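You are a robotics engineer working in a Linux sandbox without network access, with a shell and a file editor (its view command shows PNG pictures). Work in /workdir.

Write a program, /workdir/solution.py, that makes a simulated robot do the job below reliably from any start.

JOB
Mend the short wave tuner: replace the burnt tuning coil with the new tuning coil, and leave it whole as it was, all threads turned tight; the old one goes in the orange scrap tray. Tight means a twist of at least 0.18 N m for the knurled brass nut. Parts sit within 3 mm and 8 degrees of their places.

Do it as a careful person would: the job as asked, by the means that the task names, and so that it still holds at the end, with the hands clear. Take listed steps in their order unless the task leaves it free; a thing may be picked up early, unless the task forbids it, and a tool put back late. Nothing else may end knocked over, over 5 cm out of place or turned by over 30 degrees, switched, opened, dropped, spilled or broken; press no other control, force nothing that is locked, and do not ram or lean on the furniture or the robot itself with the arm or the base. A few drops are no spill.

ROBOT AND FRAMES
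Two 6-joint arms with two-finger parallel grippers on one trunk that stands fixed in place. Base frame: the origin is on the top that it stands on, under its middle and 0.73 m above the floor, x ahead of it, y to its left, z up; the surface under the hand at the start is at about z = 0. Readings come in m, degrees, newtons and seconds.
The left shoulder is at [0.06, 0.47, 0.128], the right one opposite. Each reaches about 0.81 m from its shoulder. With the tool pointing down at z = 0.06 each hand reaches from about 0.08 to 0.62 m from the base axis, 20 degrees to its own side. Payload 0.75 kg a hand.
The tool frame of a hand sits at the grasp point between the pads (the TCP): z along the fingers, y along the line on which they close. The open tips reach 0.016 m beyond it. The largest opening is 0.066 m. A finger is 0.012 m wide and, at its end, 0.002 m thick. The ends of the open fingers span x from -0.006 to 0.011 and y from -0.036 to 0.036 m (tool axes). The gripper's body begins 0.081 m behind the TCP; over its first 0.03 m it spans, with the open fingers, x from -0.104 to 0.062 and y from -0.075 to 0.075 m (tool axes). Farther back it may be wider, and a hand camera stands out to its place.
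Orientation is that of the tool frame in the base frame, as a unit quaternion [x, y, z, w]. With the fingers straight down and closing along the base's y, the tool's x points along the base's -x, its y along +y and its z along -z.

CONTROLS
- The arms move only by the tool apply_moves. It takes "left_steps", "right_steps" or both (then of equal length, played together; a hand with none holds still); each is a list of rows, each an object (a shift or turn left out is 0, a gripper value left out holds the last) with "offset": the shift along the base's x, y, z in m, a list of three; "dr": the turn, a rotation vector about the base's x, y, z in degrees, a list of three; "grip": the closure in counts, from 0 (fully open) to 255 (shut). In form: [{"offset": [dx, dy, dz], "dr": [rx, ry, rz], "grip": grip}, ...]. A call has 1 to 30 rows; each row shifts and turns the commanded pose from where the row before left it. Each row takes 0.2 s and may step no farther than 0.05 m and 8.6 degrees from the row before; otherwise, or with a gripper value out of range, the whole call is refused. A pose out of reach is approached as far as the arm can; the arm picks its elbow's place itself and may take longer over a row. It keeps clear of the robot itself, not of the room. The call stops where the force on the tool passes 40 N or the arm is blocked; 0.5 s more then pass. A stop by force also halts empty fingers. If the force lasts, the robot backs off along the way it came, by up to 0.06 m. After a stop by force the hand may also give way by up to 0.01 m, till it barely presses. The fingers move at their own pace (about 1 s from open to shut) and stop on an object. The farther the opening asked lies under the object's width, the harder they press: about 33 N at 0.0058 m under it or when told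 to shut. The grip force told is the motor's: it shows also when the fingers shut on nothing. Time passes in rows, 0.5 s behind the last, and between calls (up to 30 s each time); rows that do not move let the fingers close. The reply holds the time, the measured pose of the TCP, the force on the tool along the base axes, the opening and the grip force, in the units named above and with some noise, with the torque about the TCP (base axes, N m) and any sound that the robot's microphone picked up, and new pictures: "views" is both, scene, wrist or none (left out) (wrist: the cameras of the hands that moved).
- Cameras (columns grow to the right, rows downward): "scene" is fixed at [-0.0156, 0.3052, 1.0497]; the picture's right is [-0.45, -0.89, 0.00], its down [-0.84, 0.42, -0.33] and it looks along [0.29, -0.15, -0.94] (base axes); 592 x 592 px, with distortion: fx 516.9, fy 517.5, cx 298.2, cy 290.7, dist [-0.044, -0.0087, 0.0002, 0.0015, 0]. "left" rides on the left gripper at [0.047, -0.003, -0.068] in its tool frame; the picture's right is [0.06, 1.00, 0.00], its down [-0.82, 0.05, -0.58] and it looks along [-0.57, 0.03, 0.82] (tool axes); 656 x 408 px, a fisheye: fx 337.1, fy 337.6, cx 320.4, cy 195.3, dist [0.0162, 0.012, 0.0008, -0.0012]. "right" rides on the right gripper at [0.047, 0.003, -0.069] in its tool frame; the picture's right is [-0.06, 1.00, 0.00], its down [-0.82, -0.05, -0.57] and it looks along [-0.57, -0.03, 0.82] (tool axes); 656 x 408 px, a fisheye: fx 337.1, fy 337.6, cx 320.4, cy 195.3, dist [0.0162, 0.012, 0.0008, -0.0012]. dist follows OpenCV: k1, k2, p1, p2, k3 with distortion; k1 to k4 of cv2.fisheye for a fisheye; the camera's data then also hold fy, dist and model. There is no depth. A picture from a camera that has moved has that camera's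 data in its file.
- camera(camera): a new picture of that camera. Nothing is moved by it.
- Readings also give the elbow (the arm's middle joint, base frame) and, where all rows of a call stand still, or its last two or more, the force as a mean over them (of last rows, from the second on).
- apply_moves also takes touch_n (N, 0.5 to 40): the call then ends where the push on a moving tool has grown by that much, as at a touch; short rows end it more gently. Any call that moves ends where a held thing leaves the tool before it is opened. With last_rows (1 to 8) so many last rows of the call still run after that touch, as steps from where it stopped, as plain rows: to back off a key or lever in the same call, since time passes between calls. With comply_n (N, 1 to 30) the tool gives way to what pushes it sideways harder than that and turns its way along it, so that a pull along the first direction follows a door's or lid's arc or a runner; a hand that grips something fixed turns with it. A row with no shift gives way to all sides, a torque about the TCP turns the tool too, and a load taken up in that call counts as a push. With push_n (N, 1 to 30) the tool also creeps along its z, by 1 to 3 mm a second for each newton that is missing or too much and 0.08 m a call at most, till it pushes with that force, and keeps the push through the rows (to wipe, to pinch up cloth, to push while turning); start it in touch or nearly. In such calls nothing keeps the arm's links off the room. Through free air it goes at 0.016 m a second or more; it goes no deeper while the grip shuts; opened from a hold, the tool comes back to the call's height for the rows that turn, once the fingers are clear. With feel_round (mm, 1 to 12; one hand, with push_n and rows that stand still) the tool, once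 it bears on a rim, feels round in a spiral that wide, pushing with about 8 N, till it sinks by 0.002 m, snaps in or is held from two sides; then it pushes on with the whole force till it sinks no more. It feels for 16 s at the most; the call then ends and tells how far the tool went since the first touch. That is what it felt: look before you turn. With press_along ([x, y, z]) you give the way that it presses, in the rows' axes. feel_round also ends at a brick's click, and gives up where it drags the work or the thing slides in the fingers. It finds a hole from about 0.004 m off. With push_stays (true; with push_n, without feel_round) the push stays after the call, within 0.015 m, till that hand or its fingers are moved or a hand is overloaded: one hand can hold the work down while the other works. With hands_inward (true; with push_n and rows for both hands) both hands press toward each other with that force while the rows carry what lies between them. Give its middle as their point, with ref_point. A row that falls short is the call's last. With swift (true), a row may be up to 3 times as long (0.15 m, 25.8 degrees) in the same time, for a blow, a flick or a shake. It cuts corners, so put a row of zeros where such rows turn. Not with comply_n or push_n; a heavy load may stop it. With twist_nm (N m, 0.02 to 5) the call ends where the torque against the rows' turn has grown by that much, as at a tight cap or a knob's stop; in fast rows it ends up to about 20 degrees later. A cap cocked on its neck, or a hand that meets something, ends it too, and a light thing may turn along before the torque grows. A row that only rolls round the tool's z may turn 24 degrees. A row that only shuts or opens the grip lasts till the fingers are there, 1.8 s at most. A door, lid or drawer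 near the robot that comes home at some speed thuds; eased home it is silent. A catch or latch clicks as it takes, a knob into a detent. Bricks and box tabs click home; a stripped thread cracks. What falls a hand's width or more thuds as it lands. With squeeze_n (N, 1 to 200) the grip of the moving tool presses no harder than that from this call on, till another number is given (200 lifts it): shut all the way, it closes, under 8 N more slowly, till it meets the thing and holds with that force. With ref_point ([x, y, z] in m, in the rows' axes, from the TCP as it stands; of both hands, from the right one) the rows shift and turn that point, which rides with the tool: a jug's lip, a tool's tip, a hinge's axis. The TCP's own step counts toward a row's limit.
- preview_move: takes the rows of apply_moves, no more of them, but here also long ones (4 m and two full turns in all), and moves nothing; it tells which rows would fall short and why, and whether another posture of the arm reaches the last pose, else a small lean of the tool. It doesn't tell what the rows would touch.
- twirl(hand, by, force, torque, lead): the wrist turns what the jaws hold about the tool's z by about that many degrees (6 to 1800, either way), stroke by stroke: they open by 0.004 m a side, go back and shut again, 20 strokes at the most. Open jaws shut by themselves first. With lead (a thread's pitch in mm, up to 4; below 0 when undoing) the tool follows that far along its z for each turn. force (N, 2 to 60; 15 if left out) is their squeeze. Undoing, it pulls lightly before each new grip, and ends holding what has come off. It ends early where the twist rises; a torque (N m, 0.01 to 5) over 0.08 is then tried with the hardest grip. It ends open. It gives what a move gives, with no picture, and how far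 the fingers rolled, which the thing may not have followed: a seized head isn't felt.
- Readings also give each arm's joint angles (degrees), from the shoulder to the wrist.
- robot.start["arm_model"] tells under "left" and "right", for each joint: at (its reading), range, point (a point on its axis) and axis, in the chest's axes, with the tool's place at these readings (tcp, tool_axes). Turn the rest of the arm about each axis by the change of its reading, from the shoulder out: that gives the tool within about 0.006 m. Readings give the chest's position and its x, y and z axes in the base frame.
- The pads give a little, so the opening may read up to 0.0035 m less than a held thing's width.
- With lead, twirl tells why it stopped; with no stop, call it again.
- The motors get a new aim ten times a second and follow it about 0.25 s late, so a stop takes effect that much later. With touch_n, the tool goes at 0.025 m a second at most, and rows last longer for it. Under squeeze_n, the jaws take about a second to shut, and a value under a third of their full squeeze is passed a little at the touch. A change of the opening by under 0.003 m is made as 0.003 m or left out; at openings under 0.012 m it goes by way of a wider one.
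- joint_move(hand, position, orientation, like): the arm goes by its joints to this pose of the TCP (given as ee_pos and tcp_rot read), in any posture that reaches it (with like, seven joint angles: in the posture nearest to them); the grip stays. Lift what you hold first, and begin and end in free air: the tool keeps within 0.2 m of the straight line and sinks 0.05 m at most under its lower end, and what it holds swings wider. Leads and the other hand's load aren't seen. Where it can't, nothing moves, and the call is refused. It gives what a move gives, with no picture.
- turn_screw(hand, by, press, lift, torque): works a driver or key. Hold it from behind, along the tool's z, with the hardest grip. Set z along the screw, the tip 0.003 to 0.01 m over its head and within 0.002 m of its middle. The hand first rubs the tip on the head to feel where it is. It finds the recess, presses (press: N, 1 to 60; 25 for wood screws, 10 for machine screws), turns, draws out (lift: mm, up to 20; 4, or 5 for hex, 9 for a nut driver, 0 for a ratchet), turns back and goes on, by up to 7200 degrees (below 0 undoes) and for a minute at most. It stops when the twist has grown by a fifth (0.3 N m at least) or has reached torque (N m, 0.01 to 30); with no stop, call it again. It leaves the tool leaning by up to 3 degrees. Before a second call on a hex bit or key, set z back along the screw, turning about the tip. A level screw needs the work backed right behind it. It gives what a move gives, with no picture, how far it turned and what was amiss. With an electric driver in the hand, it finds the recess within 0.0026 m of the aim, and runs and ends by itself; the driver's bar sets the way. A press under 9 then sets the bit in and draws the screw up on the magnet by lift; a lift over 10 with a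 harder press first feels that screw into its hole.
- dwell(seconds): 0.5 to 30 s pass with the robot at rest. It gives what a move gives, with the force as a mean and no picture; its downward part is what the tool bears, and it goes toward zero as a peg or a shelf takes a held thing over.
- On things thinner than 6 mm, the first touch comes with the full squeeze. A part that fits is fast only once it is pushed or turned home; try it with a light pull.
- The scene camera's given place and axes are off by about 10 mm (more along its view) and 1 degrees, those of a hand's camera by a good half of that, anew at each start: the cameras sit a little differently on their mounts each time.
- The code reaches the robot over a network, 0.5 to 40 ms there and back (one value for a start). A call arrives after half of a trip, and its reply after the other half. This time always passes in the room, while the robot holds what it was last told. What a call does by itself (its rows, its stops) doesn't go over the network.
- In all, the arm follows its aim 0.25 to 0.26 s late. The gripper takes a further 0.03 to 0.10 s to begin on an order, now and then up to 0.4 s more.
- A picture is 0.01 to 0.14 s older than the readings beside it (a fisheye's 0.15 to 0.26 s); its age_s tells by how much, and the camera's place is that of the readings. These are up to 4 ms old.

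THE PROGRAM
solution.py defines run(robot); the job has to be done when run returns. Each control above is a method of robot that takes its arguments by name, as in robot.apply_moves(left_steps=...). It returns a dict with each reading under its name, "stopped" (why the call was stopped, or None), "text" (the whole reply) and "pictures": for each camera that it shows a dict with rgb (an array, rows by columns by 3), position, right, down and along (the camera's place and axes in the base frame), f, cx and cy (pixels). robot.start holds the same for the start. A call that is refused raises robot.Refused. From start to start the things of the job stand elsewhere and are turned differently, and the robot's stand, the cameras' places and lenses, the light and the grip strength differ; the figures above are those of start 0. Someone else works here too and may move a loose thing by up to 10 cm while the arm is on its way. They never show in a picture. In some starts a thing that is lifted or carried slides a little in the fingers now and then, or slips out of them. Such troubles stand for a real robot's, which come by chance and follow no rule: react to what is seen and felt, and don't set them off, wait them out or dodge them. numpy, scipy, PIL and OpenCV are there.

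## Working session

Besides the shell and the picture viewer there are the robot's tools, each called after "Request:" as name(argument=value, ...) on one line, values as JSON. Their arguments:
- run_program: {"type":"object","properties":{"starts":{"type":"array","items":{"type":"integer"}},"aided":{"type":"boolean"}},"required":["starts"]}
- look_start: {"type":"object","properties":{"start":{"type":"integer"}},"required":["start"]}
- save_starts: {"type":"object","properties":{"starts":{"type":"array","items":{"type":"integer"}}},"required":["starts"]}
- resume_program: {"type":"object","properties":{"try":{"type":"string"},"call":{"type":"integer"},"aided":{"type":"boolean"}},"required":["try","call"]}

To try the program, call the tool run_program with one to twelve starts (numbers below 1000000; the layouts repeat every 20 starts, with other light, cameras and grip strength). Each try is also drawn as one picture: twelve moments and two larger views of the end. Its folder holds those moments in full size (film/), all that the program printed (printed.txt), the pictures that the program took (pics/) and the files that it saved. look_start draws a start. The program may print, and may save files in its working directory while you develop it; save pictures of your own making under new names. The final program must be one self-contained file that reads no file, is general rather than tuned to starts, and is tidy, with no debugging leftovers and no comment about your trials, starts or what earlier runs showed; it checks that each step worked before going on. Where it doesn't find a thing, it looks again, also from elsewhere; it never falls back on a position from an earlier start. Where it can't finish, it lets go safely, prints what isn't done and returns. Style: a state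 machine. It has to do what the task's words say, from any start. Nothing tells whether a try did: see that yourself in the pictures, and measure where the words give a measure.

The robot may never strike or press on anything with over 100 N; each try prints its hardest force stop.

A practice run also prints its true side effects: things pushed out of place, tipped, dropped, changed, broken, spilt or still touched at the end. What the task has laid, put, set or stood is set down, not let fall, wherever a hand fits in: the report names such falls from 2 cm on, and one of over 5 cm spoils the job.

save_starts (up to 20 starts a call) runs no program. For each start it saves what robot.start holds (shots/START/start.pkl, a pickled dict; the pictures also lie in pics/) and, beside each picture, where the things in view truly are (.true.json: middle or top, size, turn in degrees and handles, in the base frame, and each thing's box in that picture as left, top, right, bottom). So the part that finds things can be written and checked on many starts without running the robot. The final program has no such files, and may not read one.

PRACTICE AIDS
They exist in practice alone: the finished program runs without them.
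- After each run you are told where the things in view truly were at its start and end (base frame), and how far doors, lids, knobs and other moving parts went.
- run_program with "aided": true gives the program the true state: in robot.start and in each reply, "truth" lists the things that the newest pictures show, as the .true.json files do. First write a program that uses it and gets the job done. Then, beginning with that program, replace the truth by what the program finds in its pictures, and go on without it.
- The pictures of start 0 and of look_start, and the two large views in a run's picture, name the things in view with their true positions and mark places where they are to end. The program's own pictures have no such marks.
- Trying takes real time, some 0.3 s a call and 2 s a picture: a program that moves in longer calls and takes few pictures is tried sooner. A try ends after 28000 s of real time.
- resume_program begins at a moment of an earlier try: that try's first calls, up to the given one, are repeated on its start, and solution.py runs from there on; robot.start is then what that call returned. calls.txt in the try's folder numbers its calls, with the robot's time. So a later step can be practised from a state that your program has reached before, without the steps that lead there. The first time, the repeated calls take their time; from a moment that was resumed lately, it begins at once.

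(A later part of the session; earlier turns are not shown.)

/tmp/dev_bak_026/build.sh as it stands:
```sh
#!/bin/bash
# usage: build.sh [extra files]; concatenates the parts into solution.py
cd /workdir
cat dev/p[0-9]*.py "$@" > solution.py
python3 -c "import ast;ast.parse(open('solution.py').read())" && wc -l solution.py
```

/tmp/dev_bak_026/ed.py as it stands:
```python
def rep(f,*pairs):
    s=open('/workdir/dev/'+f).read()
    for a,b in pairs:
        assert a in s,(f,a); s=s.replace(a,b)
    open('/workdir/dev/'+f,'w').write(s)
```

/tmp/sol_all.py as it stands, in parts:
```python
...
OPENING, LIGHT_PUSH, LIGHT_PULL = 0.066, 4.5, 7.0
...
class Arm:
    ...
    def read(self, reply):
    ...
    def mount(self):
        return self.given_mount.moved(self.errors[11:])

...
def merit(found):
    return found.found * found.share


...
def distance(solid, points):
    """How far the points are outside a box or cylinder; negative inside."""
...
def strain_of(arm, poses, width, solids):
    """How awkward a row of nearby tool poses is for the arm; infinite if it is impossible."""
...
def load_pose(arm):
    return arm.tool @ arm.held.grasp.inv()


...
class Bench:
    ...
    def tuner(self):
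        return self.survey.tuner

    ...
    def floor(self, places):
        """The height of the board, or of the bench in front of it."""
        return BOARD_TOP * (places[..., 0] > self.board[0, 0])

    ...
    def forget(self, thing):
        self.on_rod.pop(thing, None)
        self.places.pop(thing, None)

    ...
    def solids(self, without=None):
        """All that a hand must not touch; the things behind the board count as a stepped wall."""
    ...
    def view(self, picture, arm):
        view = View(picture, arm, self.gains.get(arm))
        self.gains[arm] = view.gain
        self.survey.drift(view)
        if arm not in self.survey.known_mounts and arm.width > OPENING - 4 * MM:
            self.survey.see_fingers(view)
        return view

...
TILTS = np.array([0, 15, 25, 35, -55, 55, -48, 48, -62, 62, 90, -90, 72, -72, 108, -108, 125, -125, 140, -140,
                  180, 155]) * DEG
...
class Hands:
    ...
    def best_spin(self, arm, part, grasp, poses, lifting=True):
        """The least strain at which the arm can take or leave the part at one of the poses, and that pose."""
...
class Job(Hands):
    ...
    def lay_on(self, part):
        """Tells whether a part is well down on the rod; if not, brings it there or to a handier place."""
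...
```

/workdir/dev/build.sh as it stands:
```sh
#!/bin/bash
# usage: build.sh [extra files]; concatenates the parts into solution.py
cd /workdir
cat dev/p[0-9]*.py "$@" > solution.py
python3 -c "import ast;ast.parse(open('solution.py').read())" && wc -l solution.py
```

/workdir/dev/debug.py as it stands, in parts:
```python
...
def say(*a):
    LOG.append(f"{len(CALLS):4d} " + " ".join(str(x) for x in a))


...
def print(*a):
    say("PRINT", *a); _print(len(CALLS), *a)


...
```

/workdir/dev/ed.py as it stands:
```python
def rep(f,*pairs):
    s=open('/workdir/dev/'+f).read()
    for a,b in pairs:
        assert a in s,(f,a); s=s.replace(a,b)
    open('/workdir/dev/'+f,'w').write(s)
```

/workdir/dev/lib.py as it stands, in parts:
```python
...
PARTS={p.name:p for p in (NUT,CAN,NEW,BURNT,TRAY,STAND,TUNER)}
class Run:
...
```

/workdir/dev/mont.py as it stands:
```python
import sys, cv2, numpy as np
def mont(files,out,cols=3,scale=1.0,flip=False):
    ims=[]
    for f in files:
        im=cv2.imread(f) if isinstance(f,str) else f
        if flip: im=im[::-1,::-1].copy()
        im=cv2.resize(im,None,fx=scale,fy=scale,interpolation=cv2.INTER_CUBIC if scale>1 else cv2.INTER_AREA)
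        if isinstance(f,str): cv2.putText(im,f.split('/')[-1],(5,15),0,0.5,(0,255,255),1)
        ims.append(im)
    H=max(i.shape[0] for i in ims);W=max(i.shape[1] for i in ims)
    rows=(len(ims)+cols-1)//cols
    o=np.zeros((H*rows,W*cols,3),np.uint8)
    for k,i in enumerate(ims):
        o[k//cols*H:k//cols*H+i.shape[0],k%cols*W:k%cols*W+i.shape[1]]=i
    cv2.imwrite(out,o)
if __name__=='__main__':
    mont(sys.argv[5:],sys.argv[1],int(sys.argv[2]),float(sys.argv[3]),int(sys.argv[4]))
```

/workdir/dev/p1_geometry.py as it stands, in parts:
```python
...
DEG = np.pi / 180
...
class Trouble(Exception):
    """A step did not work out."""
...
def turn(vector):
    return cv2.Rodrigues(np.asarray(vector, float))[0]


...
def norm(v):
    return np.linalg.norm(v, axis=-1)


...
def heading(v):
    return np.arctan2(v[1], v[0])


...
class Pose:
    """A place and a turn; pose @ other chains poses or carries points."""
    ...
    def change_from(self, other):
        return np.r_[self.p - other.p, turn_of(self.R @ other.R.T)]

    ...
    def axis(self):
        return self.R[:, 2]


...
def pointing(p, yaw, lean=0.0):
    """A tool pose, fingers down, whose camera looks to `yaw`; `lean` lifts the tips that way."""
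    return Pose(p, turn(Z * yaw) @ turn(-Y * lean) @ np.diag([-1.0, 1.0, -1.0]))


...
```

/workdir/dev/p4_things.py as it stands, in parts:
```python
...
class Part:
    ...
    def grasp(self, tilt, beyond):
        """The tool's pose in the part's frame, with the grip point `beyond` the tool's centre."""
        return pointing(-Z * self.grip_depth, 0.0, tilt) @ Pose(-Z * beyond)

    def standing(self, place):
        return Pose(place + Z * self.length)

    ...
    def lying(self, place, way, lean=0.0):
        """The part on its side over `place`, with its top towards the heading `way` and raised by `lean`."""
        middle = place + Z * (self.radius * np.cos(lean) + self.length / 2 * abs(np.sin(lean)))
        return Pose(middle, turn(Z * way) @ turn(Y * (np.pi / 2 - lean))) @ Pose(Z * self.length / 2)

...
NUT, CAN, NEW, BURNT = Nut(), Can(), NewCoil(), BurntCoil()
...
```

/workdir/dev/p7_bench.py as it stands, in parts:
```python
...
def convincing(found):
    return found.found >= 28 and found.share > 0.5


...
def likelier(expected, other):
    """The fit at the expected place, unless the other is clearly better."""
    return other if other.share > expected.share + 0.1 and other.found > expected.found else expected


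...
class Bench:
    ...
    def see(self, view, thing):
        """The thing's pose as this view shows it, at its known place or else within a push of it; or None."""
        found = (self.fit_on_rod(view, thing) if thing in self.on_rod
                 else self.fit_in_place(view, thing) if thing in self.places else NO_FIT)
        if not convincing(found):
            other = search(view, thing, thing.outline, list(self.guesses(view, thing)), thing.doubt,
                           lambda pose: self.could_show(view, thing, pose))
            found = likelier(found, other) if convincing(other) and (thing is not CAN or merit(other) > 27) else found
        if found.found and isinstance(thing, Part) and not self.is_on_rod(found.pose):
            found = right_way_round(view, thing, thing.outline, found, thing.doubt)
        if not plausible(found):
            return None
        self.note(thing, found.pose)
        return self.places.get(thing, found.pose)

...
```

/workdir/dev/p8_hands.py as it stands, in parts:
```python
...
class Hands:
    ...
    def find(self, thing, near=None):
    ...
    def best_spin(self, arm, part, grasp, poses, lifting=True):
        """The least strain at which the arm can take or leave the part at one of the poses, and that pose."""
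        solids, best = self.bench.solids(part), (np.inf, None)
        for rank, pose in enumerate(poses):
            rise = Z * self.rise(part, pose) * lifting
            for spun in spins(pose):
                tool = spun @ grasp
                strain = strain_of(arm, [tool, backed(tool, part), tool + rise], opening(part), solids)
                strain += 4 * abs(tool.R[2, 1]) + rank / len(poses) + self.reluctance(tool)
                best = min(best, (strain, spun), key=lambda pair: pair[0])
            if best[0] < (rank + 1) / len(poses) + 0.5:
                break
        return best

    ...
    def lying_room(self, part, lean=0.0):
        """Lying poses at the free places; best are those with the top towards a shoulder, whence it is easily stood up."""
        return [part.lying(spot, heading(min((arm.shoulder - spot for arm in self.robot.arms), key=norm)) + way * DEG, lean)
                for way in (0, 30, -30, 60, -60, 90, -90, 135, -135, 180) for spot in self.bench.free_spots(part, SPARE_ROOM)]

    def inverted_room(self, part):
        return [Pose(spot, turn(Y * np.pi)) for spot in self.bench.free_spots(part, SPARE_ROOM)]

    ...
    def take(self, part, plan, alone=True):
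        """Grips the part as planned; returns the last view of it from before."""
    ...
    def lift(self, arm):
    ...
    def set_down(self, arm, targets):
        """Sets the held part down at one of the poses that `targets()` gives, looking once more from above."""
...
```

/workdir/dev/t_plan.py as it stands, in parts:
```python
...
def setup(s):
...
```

```bash
cd /workdir/dev; cat > /tmp/e7.py <<'EOF'
from ed import rep
rep('p7_bench.py',
("""            found = likelier(found, other) if convincing(other) and (thing is not CAN or merit(other) > 27) else found
""","""            if convincing(other) and merit(other) > (27 if thing is CAN else 20):
                found = likelier(found, other)
"""))
EOF
PYTHONPATH=. python3 /tmp/e7.py; cat t_miss.py; python3 t_miss.py nut 029_start44:459 026_start34:413 024_start13:503
```

```text
"""t_miss.py part RUN:call... : whole views with the patches and the truth marked"""
from t_show import *
TRUE={NUT:"knurled brass nut",CAN:"screening can",NEW:"new tuning coil",BURNT:"burnt tuning coil"}
part=PARTS[sys.argv[1]]; ims=[]
for a in sys.argv[2:]:
    run,c=a.split(':'); job,v,rec=Run(run).at(int(c)); b=job.bench; b.forget(part); b.board=np.array([[b.tuner.p[0]-.145,b.tuner.p[1]-.42],[.535,b.tuner.p[1]+.48]])
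    t=[x for x in rec['truth'] if x['name']==TRUE[part]]; c0=np.array(t[0]['centre']) if t else np.zeros(3)
    P=[p for p in patches(v,part) if b.may_be_at(part,v.at_height(p,.04))]
    g=search(v,part,part.outline,list(b.guesses(v,part)),part.doubt,lambda p:b.could_show(v,part,p))
    print(a,[int(norm(v.at_height(p,c0[2])-c0)*1e3) for p in P],g.found,round(g.share,2),g.pose and ((part.middle(g.pose)-c0)*1e3).round())
    im=show(v,part.outline if g.pose else (lambda e:[]),g.pose or Pose(),0.7)
    for k,p in enumerate(P): cv2.putText(im,str(k),tuple(((v.size-1-p)*0.7).astype(int)),0,0.4,(255,0,255),1)
    cv2.circle(im,tuple(((v.size-1-v.project(c0))*0.7).astype(int)),25,(0,255,255),1); cv2.putText(im,a,(5,15),0,0.5,(0,0,255),2)
    ims.append(im)
grid_im(ims,3,'/tmp/a.png')
029_start44:459 [4] 51 0.5 [ 3. -0. -6.]
026_start34:413 [8] 24 0.4 [-5. -1.  0.]
024_start13:503 [] 0 0.0 None
```

```bash
cd /workdir/dev; cat x8.py t_plan.py | cut -c1-220
```

```text
# ======================= experiment: parts laid down wrongly =======================
_TILTS = TILTS
DONE = set()
def mischief(job, part, stages):
    global TILTS
    b = job.bench
    for stage in stages:
        job.find(part)
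        TILTS = np.array([40, -40, 45, -45, 50, -50, 55, -55, 130, -130, 135, -135, 140, -140, 125, -125]) * DEG
        targets = (lambda: job.lying_room(part)) if stage == "lie" else (lambda: [Pose(s, turn(Y * np.pi)) for s in b.free_spots(part, SPARE_ROOM)])
        plan = job.plan(part, targets())
        TILTS = _TILTS
        say("MISCHIEF", part.name, stage)
        job.take(part, plan); job.lift(plan.arm); job.set_down(plan.arm, targets)
        near = part.middle(b.places[part]); b.forget(part); job.find(part, near)
def hook(name, part, stages):
    orig = getattr(Job, name)
    def f(self):
        if name not in DONE:
            DONE.add(name); mischief(self, part, stages)
        return orig(self)
    f.__doc__ = orig.__doc__
    setattr(Job, name, f)
hook("put_on_can", CAN, ["lie", "invert"])
hook("lay_on_nut", NUT, ["lie", "invert"])
from lib import *
import json,time
def setup(s):
    st=pickle.load(open(f'/workdir/shots/{s}/start.pkl','rb')); J=Job(Link(st)); b=J.bench
    for a in J.robot.arms:
        v=b.view(st['pictures'][a.name],a); b.survey.see_fingers(v); b.see_tuner(v)
    b.board[:]=[[.2,b.tuner.p[1]-.4],[.53,b.tuner.p[1]+.48]]
    for a in J.robot.arms[::-1]:
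        v=b.view(st['pictures'][a.name],a)
        for th in (STAND,NEW) if a.name=='left' else (TRAY,): b.see(v,th)
    if NEW in b.places: p=b.places[NEW]; b.places[NEW]=NEW.lying(p@(-Z*.03)*[1,1,0]+Z*.01,heading(p.axis))
    for th in (TRAY,STAND):
        if th in b.places: p=b.places[th]; b.places[th]=upright(p.p*[1,1,0],heading(p.R[:,0]))
    return J
def show(J,part,plan,targets=None):
    if plan is None: return 'NONE'
    a=plan.arm; g=plan.grasp; tilt=np.arctan2(g.axis[0],-g.axis[2])/DEG
    s1,_=J.best_spin(a,part,g,[J.bench.pose_of(part)]); o=f'{a.name[0]} t{tilt:.0f} s{s1:.1f}'
    if targets: 
        s2,p=J.best_spin(a,part,g,targets); o+=f'/{s2:.1f}'
        if part is NEW: o+=f' b{-(g.inv()@(-Z*part.grip_depth))[2]*-1e3:.0f} q{(a.posture(p@g)/DEG)[3:].round()}'
    return o
if __name__=='__main__':
  for s in [int(x) for x in sys.argv[1:]]:
    J=setup(s); b=J.bench; t0=time.time(); o=f'{s} y{b.tuner.p[1]:.2f} '
    b.board[:]=[[b.tuner.p[0]-.143,b.tuner.p[1]-.4],[.53,b.tuner.p[1]+.48]]
    p=J.plan(NUT); o+='nut '+show(J,NUT,p,J.standing_room(NUT)); b.note(NUT,J.best_spin(p.arm,NUT,p.grasp,J.standing_room(NUT))[1]); o+=f' {b.places[NUT].p*1e3}'
    p=J.plan(CAN,J.standing_room(CAN)); o+=' | can '+show(J,CAN,p,J.standing_room(CAN)); b.note(CAN,J.best_spin(p.arm,CAN,p.grasp,J.standing_room(CAN))[1])
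    o+=f' {(b.tuner.inv()@b.places[CAN].p)[:2]}'
    b.forget(BURNT); b.on_rod[NEW]=.118; b.places.pop(NEW,None); print(o)
    for part,spots in ((CAN,[b.places[CAN].p*[1,1,0]+Z*.01,b.tuner@np.array([-.11,-.03,.01])]),(NUT,[b.places[NUT].p*[1,1,0],b.tuner@np.array([-.11,0,.01]),b.tuner@np.array([.1,0,.01]),b.tuner@np.array([-.04,.04,DECK])])
        T=[b.tuner+Z*part.loose]
        for spot in spots:
            o=f'   {part.name} {spot*1e3}: '
            for nm,pose in [('up',part.standing(spot)),('inv',Pose(spot,turn(Y*np.pi)))]+[(w,part.lying(spot,w*DEG)) for w in (0,90,180,270)]:
                b.places[part]=pose; p=J.plan(part,T); how='rod'
                if p is None: p=J.plan(part,J.standing_room(part)); how='stand'
                if p is None: p=J.plan(part,J.lying_room(part)); how='lie'
                o+=f'{nm}>'+(f'{how} {p.arm.name[0]}{np.arctan2(p.grasp.axis[0],-p.grasp.axis[2])/DEG:.0f}' if p else 'NONE')+' | '
            print(o,f't{time.time()-t0:.0f}',flush=True)
        b.forget(part); b.on_rod[part]=part.home
```

```bash
cd /workdir/dev; cat > t_map.py <<'EOF'
"""t_map.py START part : where can a dropped part be seen and taken?"""
from t_plan import *
import multiprocessing as mp
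cv2.setNumThreads(1)
s=int(sys.argv[1]); part=PARTS[sys.argv[2]]
J=setup(s); b=J.bench; b.board[:]=[[b.tuner.p[0]-.143,b.tuner.p[1]-.4],[.53,b.tuner.p[1]+.48]]
b.forget(BURNT); b.forget(NEW); b.forget(NUT)
if part is not NUT: b.forget(CAN)
def can_look(point):
    for arm in J.robot.arms:
        spot = Pose(-arm.mount.p - 0.2 * (turn(-Y * 19 * DEG) @ Z))
        for more in (0,12,24,36):
            if strain_of(arm,[pointing(point, heading(point - arm.shoulder), more * DEG) @ spot],OPENING,b.solids())<1: return True
    return False
def cell(xy):
    p=np.array([*xy,0.]); p[2]=b.floor(p)
    b.places.pop(part,None)
    if min(distance(so,p[None]+Z*part.radius)[0] for so in b.solids()[2:])<part.radius: return ' ##'
    n=0
    for pose in [part.standing(p),Pose(p,turn(Y*np.pi))]+[part.lying(p,w*DEG) for w in (0,45,90,135,180,270)]:
        b.places[part]=pose
        n+=any(J.best_spin(arm,part,part.grasp(t,be),[pose])[1] for t in TILTS for arm in J.robot.arms for be in (part.beyonds if pose.axis[2]<.7 else part.beyonds[:1]))
    return f"{'' if can_look(p) else '?'}{n if n<8 else '.'}".rjust(3)
ys=np.arange(0.55,-0.5,-0.035); xs=np.arange(0.51,-0.06,-0.035)
with mp.Pool(2) as P:
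    print('     '+''.join(f'{y*100:3.0f}' for y in ys))
    for x in xs: print(f'{x:5.2f}'+''.join(P.map(cell,[(x,y) for y in ys])),flush=True)
EOF
time timeout 570 python3 t_map.py 4 nut
```

```text
      55 52 48 44 41 37 34 30 27 23 20 16 13  9  6  2 -1 -5 -8-12-15-19-22-26-29-33-36-40-43-47
 0.51  5  5  5  5  5  5  5  5  5  5  3  2  2  2  3  4  4  4  4  4  5  5  5  5  5  5  5  5  5  5
 0.47  7  7  7  7  7  7  7  7  7  7  7  5  3  4  3  7  7  7  7  7  7  7  7  7  7  7  7  7  7  7
 0.44  .  .  .  .  .  .  .  .  .  .  .  4  4  4  1  5  .  .  .  .  .  .  .  .  .  .  .  .  .  .
 0.40  .  .  .  .  .  .  .  .  .  . ## ## ## ## ## ##  5  .  . ## ## ## ## ##  .  .  .  .  .  .
 0.37  .  .  .  .  . ## ##  .  .  . ## ## ## ## ## ##  4  .  . ## ## ## ## ##  .  .  .  .  .  .
 0.33  .  .  .  .  . ## ##  .  .  . ## ## ## ## ## ##  4  .  . ## ## ## ## ##  .  .  .  .  .  .
 0.30  .  .  .  .  .  .  .  .  .  . ## ## ## ## ## ##  5  .  . ## ## ## ## ##  .  .  .  .  .  .
 0.26  .  .  .  .  .  .  .  .  .  .  .  6  6  6  6  6  .  .  .  .  .  .  .  .  .  .  .  .  .  .
 0.23  .  .  .  .  .  .  .  .  .  .  .  .  .  .  .  .  .  .  .  .  .  .  .  .  .  .  .  .  .  .
 0.19  6 ?6 ?5 ?6 ?6  6  .  .  .  .  .  .  .  .  .  .  .  .  .  .  .  .  .  .  .  .  6 ?6 ?6 ?4
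 0.16 ?7 ?7 ?4 ?6 ?7 ?7  .  .  .  .  .  .  .  .  .  .  .  .  .  .  .  .  .  .  .  . ?7 ?7 ?7 ?4
 0.12 ?6 ## ## ## ## ?7 ?7  .  .  .  .  .  .  .  .  7  7  7  .  .  .  .  .  .  . ?. ?7 ?5 ## ##
 0.09 ## ## ## ## ## ?4 ?7  .  .  .  .  .  .  7  7  4 ##  4  7  .  .  .  .  .  . ?7 ?7 ## ## ##
 0.05 ## ## ## ## ## ?3 ?7  .  .  .  .  .  .  7 ## ## ## ##  3  7  .  .  .  .  . ?7 ?7 ## ## ##
 0.02 ## ## ## ## ## ?5 ?7  .  .  .  .  .  7  4 ## ## ## ## ##  7  .  .  .  .  . ?. ?7 ## ## ##
-0.02 ?5 ## ## ## ?4 ?7 ?.  .  .  .  .  .  7  4 ## ## ## ## ##  7  .  .  .  .  .  . ?7 ?6 ## ##
-0.05 ?7 ?6 ?4 ?7 ?7 ?7  .  .  .  .  .  .  .  7 ## ## ## ##  3  7  .  .  .  .  .  . ?. ?7 ?7 ?6
real	5m14.456s
user	10m0.149s
sys	0m0.112s
```

```bash
cd /workdir/dev; cat > /tmp/yaw.py <<'EOF'
import sys; sys.path.insert(0,'/workdir/dev')
from lib import *
for run in sys.argv[1:]:
    r=Run(run); last=None; out=[]
    for rec in r.views:
        t=[x for x in rec['truth'] or [] if x['name']=='screening can']
        if t:
            y=[v for k,v in t[0].items() if 'turn' in k or 'yaw' in k]
            if y!=last: out.append(f"{rec['call']}:{y[0]:.0f}")
            last=y
    print(run,' '.join(out))
print(t)
EOF
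python3 /tmp/yaw.py 029_start42 029_start6 029_start47 029_start55 029_start52; grep -h "plan can" /workdir/runs/029*/log.txt | cut -c1-40 | awk '{print $4,$5}' | sort | uniq -c
```

```text
029_start42 1:-90
029_start6 1:-90 164:-89 344:-104 363:-105 373:-104
029_start47 1:-90 187:-91 379:-90 382:-75 386:-74 727:-73 768:-68
029_start55 1:-90 169:-89 357:-120
029_start52 1:-90 352:-89 355:-74 408:-75 417:-74 735:-72
[{'name': 'screening can', 'centre': [0.344, 0.01, 0.092], 'size': [0.052, 0.053, 0.072], 'yaw': -72.0, 'tilt': 0, 'foot_top_z': [0.056, 0.128]}]
      3 ('left', 0,
      2 ('left', 15,
     13 ('right', 0,
      2 ('right', 15,
```

```bash
cd /workdir/dev; cat > /tmp/e8.py <<'EOF'
from ed import rep
rep('p8_hands.py',
("""        \"\"\"The least strain at which the arm can take or leave the part at one of the poses, and that pose.\"\"\"
""","""        \"\"\"The least strain at which the arm can take or leave the part at one of the poses, and that pose.

        The can is kept facing the way it did, unless that is awkward.
        \"\"\"
"""),
("""                best = min(best, (strain, spun), key=lambda pair: pair[0])
            if best[0] < (rank""","""                if part is CAN and arm.held:
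                    strain += min(1, 4 * norm(spun.change_from(load_pose(arm))[3:]))
                best = min(best, (strain, spun), key=lambda pair: pair[0])
            if best[0] < (rank"""))
EOF
PYTHONPATH=. python3 /tmp/e8.py; cat > x9.py <<'EOF'


# ======================= experiment: far nut, coil on its rim, nut taken upside down =======================
_TILTS, _rwr = TILTS, right_way_round
DONE = set()
def relay(job, part, targets):
    global TILTS
    job.find(part)
    TILTS = np.array([40, -40, 45, -45, 50, -50, 55, -55, 130, -130, 135, -135, 140, -140, 125, -125]) * DEG
    plan = job.plan(part, targets())
    TILTS = _TILTS
    say("MISCHIEF", part.name)
    job.take(part, plan); job.lift(plan.arm); job.set_down(plan.arm, targets)
def far_nut(job):
    relay(job, NUT, lambda: [NUT.lying(np.array([0.02, 0.21 * np.sign(job.bench.tuner.p[1] - 0.02), 0]), w * DEG) for w in range(0, 360, 30)])
    job.bench.forget(NUT); job.dropped_at = np.array([0.2, 0.0, 0.03])
    raise Trouble("mischief")
def rim_coil(job):
    plan = job.plan(NEW); job.take(NEW, plan); job.lift(plan.arm); say("MISCHIEF rim")
    job.troubles = 5
    raise Trouble("mischief")
def blind_nut(job):
    global right_way_round
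    relay(job, NUT, lambda: job.lying_room(NUT)); relay(job, NUT, lambda: job.inverted_room(NUT))
    job.bench.places[NUT] = NUT.standing(job.bench.places[NUT].p)
    right_way_round = lambda view, part, outline, found, doubt: _rwr(view, part, outline, found, doubt) if view.arm.held else found
    try:
        job.lay_on(NUT)
    finally:
        right_way_round = _rwr
def hook(name, action):
    orig = getattr(Job, name)
    def f(self):
        if name not in DONE:
            DONE.add(name); action(self)
        return orig(self)
    f.__doc__ = orig.__doc__
    setattr(Job, name, f)
hook("take_off_can", far_nut)
hook("plug_new_coil", rim_coil)
hook("lay_on_nut", blind_nut)
EOF
cd ..; dev/build.sh dev/debug.py dev/x9.py; python3 -c "import solution"
```

```text
2322 solution.py
```

Request:
run_program(starts=[61,63], aided=true)

```text
start 61: the program ran to its end; ended at 1275 s after 1059 calls; force stops 0; side effects: none; picture: runs/030_start61/film.png
truly, at the start (base frame, m): screening can middle [0.345, 0.06, 0.092], turned -90.0 degrees; new tuning coil middle [0.339, 0.415, 0.026], turned -175.0 degrees; knurled brass nut middle [0.345, 0.06, 0.134], turned -90.0 degrees; orange scrap tray top [0.345, -0.18, 0.014], turned -90.0 degrees; tuner case middle [0.345, 0.1, 0.076], turned -90.0 degrees; orange scrap tray middle [0.345, -0.18, 0.025], turned -90.0 degrees; tuner repair board middle [0.365, 0.1, 0.01], turned -90.0 degrees; tuner leaflet middle [0.645, 0.328, 0.133], turned -90.0 degrees; blue antistatic t-shirt middle [0.635, -0.018, 0.049], its own corners (two of the hem, then the upper outer ends) [[0.543, -0.026, 0.01], [0.645, 0.002, 0.007], [0.554, -0.146, 0.017], [0.567, 0.042, 0.006]], the middle of its top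 edge [0.743, -0.049, 0.01], 12% lying open; washing basket middle [0.643, -0.04, 0.06], turned -90.0 degrees; black measuring lead middle [0.461, 0.572, 0.002]
truly, at the end (base frame, m): screening can middle [0.345, 0.06, 0.092], turned -90.0 degrees; knurled brass nut middle [0.344, 0.06, 0.134], turned 177.0 degrees; burnt tuning coil middle [0.343, -0.18, 0.03], turned 1.0 degrees; orange scrap tray top [0.345, -0.18, 0.014], turned -90.0 degrees; blue measuring lead middle [0.461, -0.425, 0.002]; yellow measuring lead middle [0.462, -0.372, 0.002]; orange scrap tray middle [0.345, -0.18, 0.025], turned -90.0 degrees; black measuring lead middle [0.461, 0.572, 0.002]; tuner case middle [0.344, 0.1, 0.076], turned -90.0 degrees; red measuring lead middle [0.461, 0.625, 0.002]; blue test plug middle [0.592, -0.411, 0.007], turned -90.0 degrees; yellow test plug middle [0.592, -0.386, 0.007], turned -90.0 degrees; blue test plug middle [0.592, -0.439, 0.007], turned -90.0 degrees; yellow test plug middle [0.592, -0.358, 0.007], turned -90.0 degrees; tuner repair board middle [0.365, 0.1, 0.01], turned -90.0 degrees; tuner leaflet middle [0.645, 0.328, 0.133], turned -90.0 degrees
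149 Trouble in taking off the can: the nut is not where it was
170 Trouble in taking off the can: the can has left the fingers
356 Trouble in pressing the new coil into its socket: mischief
656 Trouble in putting the nut on the rod: no hand can take the nut where it is
1051 The nut took 0.30 N m after 6.1 turns.
1059 The tuner is mended.

start 63: the program ran to its end; ended at 1114 s after 924 calls; force stops 0; side effects: none; picture: runs/030_start63/film.png
truly, at the start (base frame, m): screening can middle [0.345, -0.04, 0.092], turned -90.0 degrees; new tuning coil middle [0.256, 0.197, 0.026], turned -177.0 degrees; knurled brass nut middle [0.345, -0.04, 0.134], turned -90.0 degrees; orange scrap tray top [0.345, -0.28, 0.014], turned -90.0 degrees; tuner case middle [0.345, 0.0, 0.076], turned -90.0 degrees; orange scrap tray middle [0.345, -0.28, 0.025], turned -90.0 degrees; tuner repair board middle [0.365, 0.0, 0.01], turned -90.0 degrees; tuner leaflet middle [0.645, 0.228, 0.133], turned -90.0 degrees; blue antistatic t-shirt middle [0.635, -0.118, 0.049], its own corners (two of the hem, then the upper outer ends) [[0.543, -0.126, 0.01], [0.645, -0.098, 0.007], [0.554, -0.246, 0.017], [0.567, -0.058, 0.006]], the middle of its top edge [0.743, -0.149, 0.01], 12% lying open; washing basket middle [0.643, -0.14, 0.06], turned -90.0 degrees; yellow measuring lead middle [0.462, -0.472, 0.002]
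truly, at the end (base frame, m): screening can middle [0.345, -0.04, 0.092], turned -90.0 degrees; new tuning coil middle [0.345, -0.04, 0.088], turned -90.0 degrees; knurled brass nut middle [0.345, -0.04, 0.134], turned -106.0 degrees; burnt tuning coil middle [0.339, -0.315, 0.03], turned 180.0 degrees; orange scrap tray top [0.336, -0.298, 0.014], turned -91.0 degrees; orange scrap tray middle [0.336, -0.298, 0.025], turned -91.0 degrees; black measuring lead middle [0.461, 0.472, 0.002]; yellow measuring lead middle [0.462, -0.472, 0.002]; red measuring lead middle [0.461, 0.525, 0.002]; blue measuring lead middle [0.461, -0.525, 0.002]; black test plug middle [0.592, 0.458, 0.007], turned -90.0 degrees; yellow test plug middle [0.592, -0.458, 0.007], turned -90.0 degrees; black test plug middle [0.592, 0.486, 0.007], turned -90.0 degrees; yellow test plug middle [0.592, -0.486, 0.007], turned -90.0 degrees; red test plug middle [0.592, 0.511, 0.007], turned -90.0 degrees; blue test plug middle [0.592, -0.511, 0.007], turned -90.0 degrees
158 Trouble in taking off the can: the nut is not where it was
337 Trouble in pressing the new coil into its socket: mischief
395 Trouble in pressing the new coil into its socket: the fingers do not get round the new coil
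536 Trouble in putting the nut on the rod: the nut is not where it was
916 The nut took 0.29 N m after 6.1 turns.
924 The tuner is mended.
```

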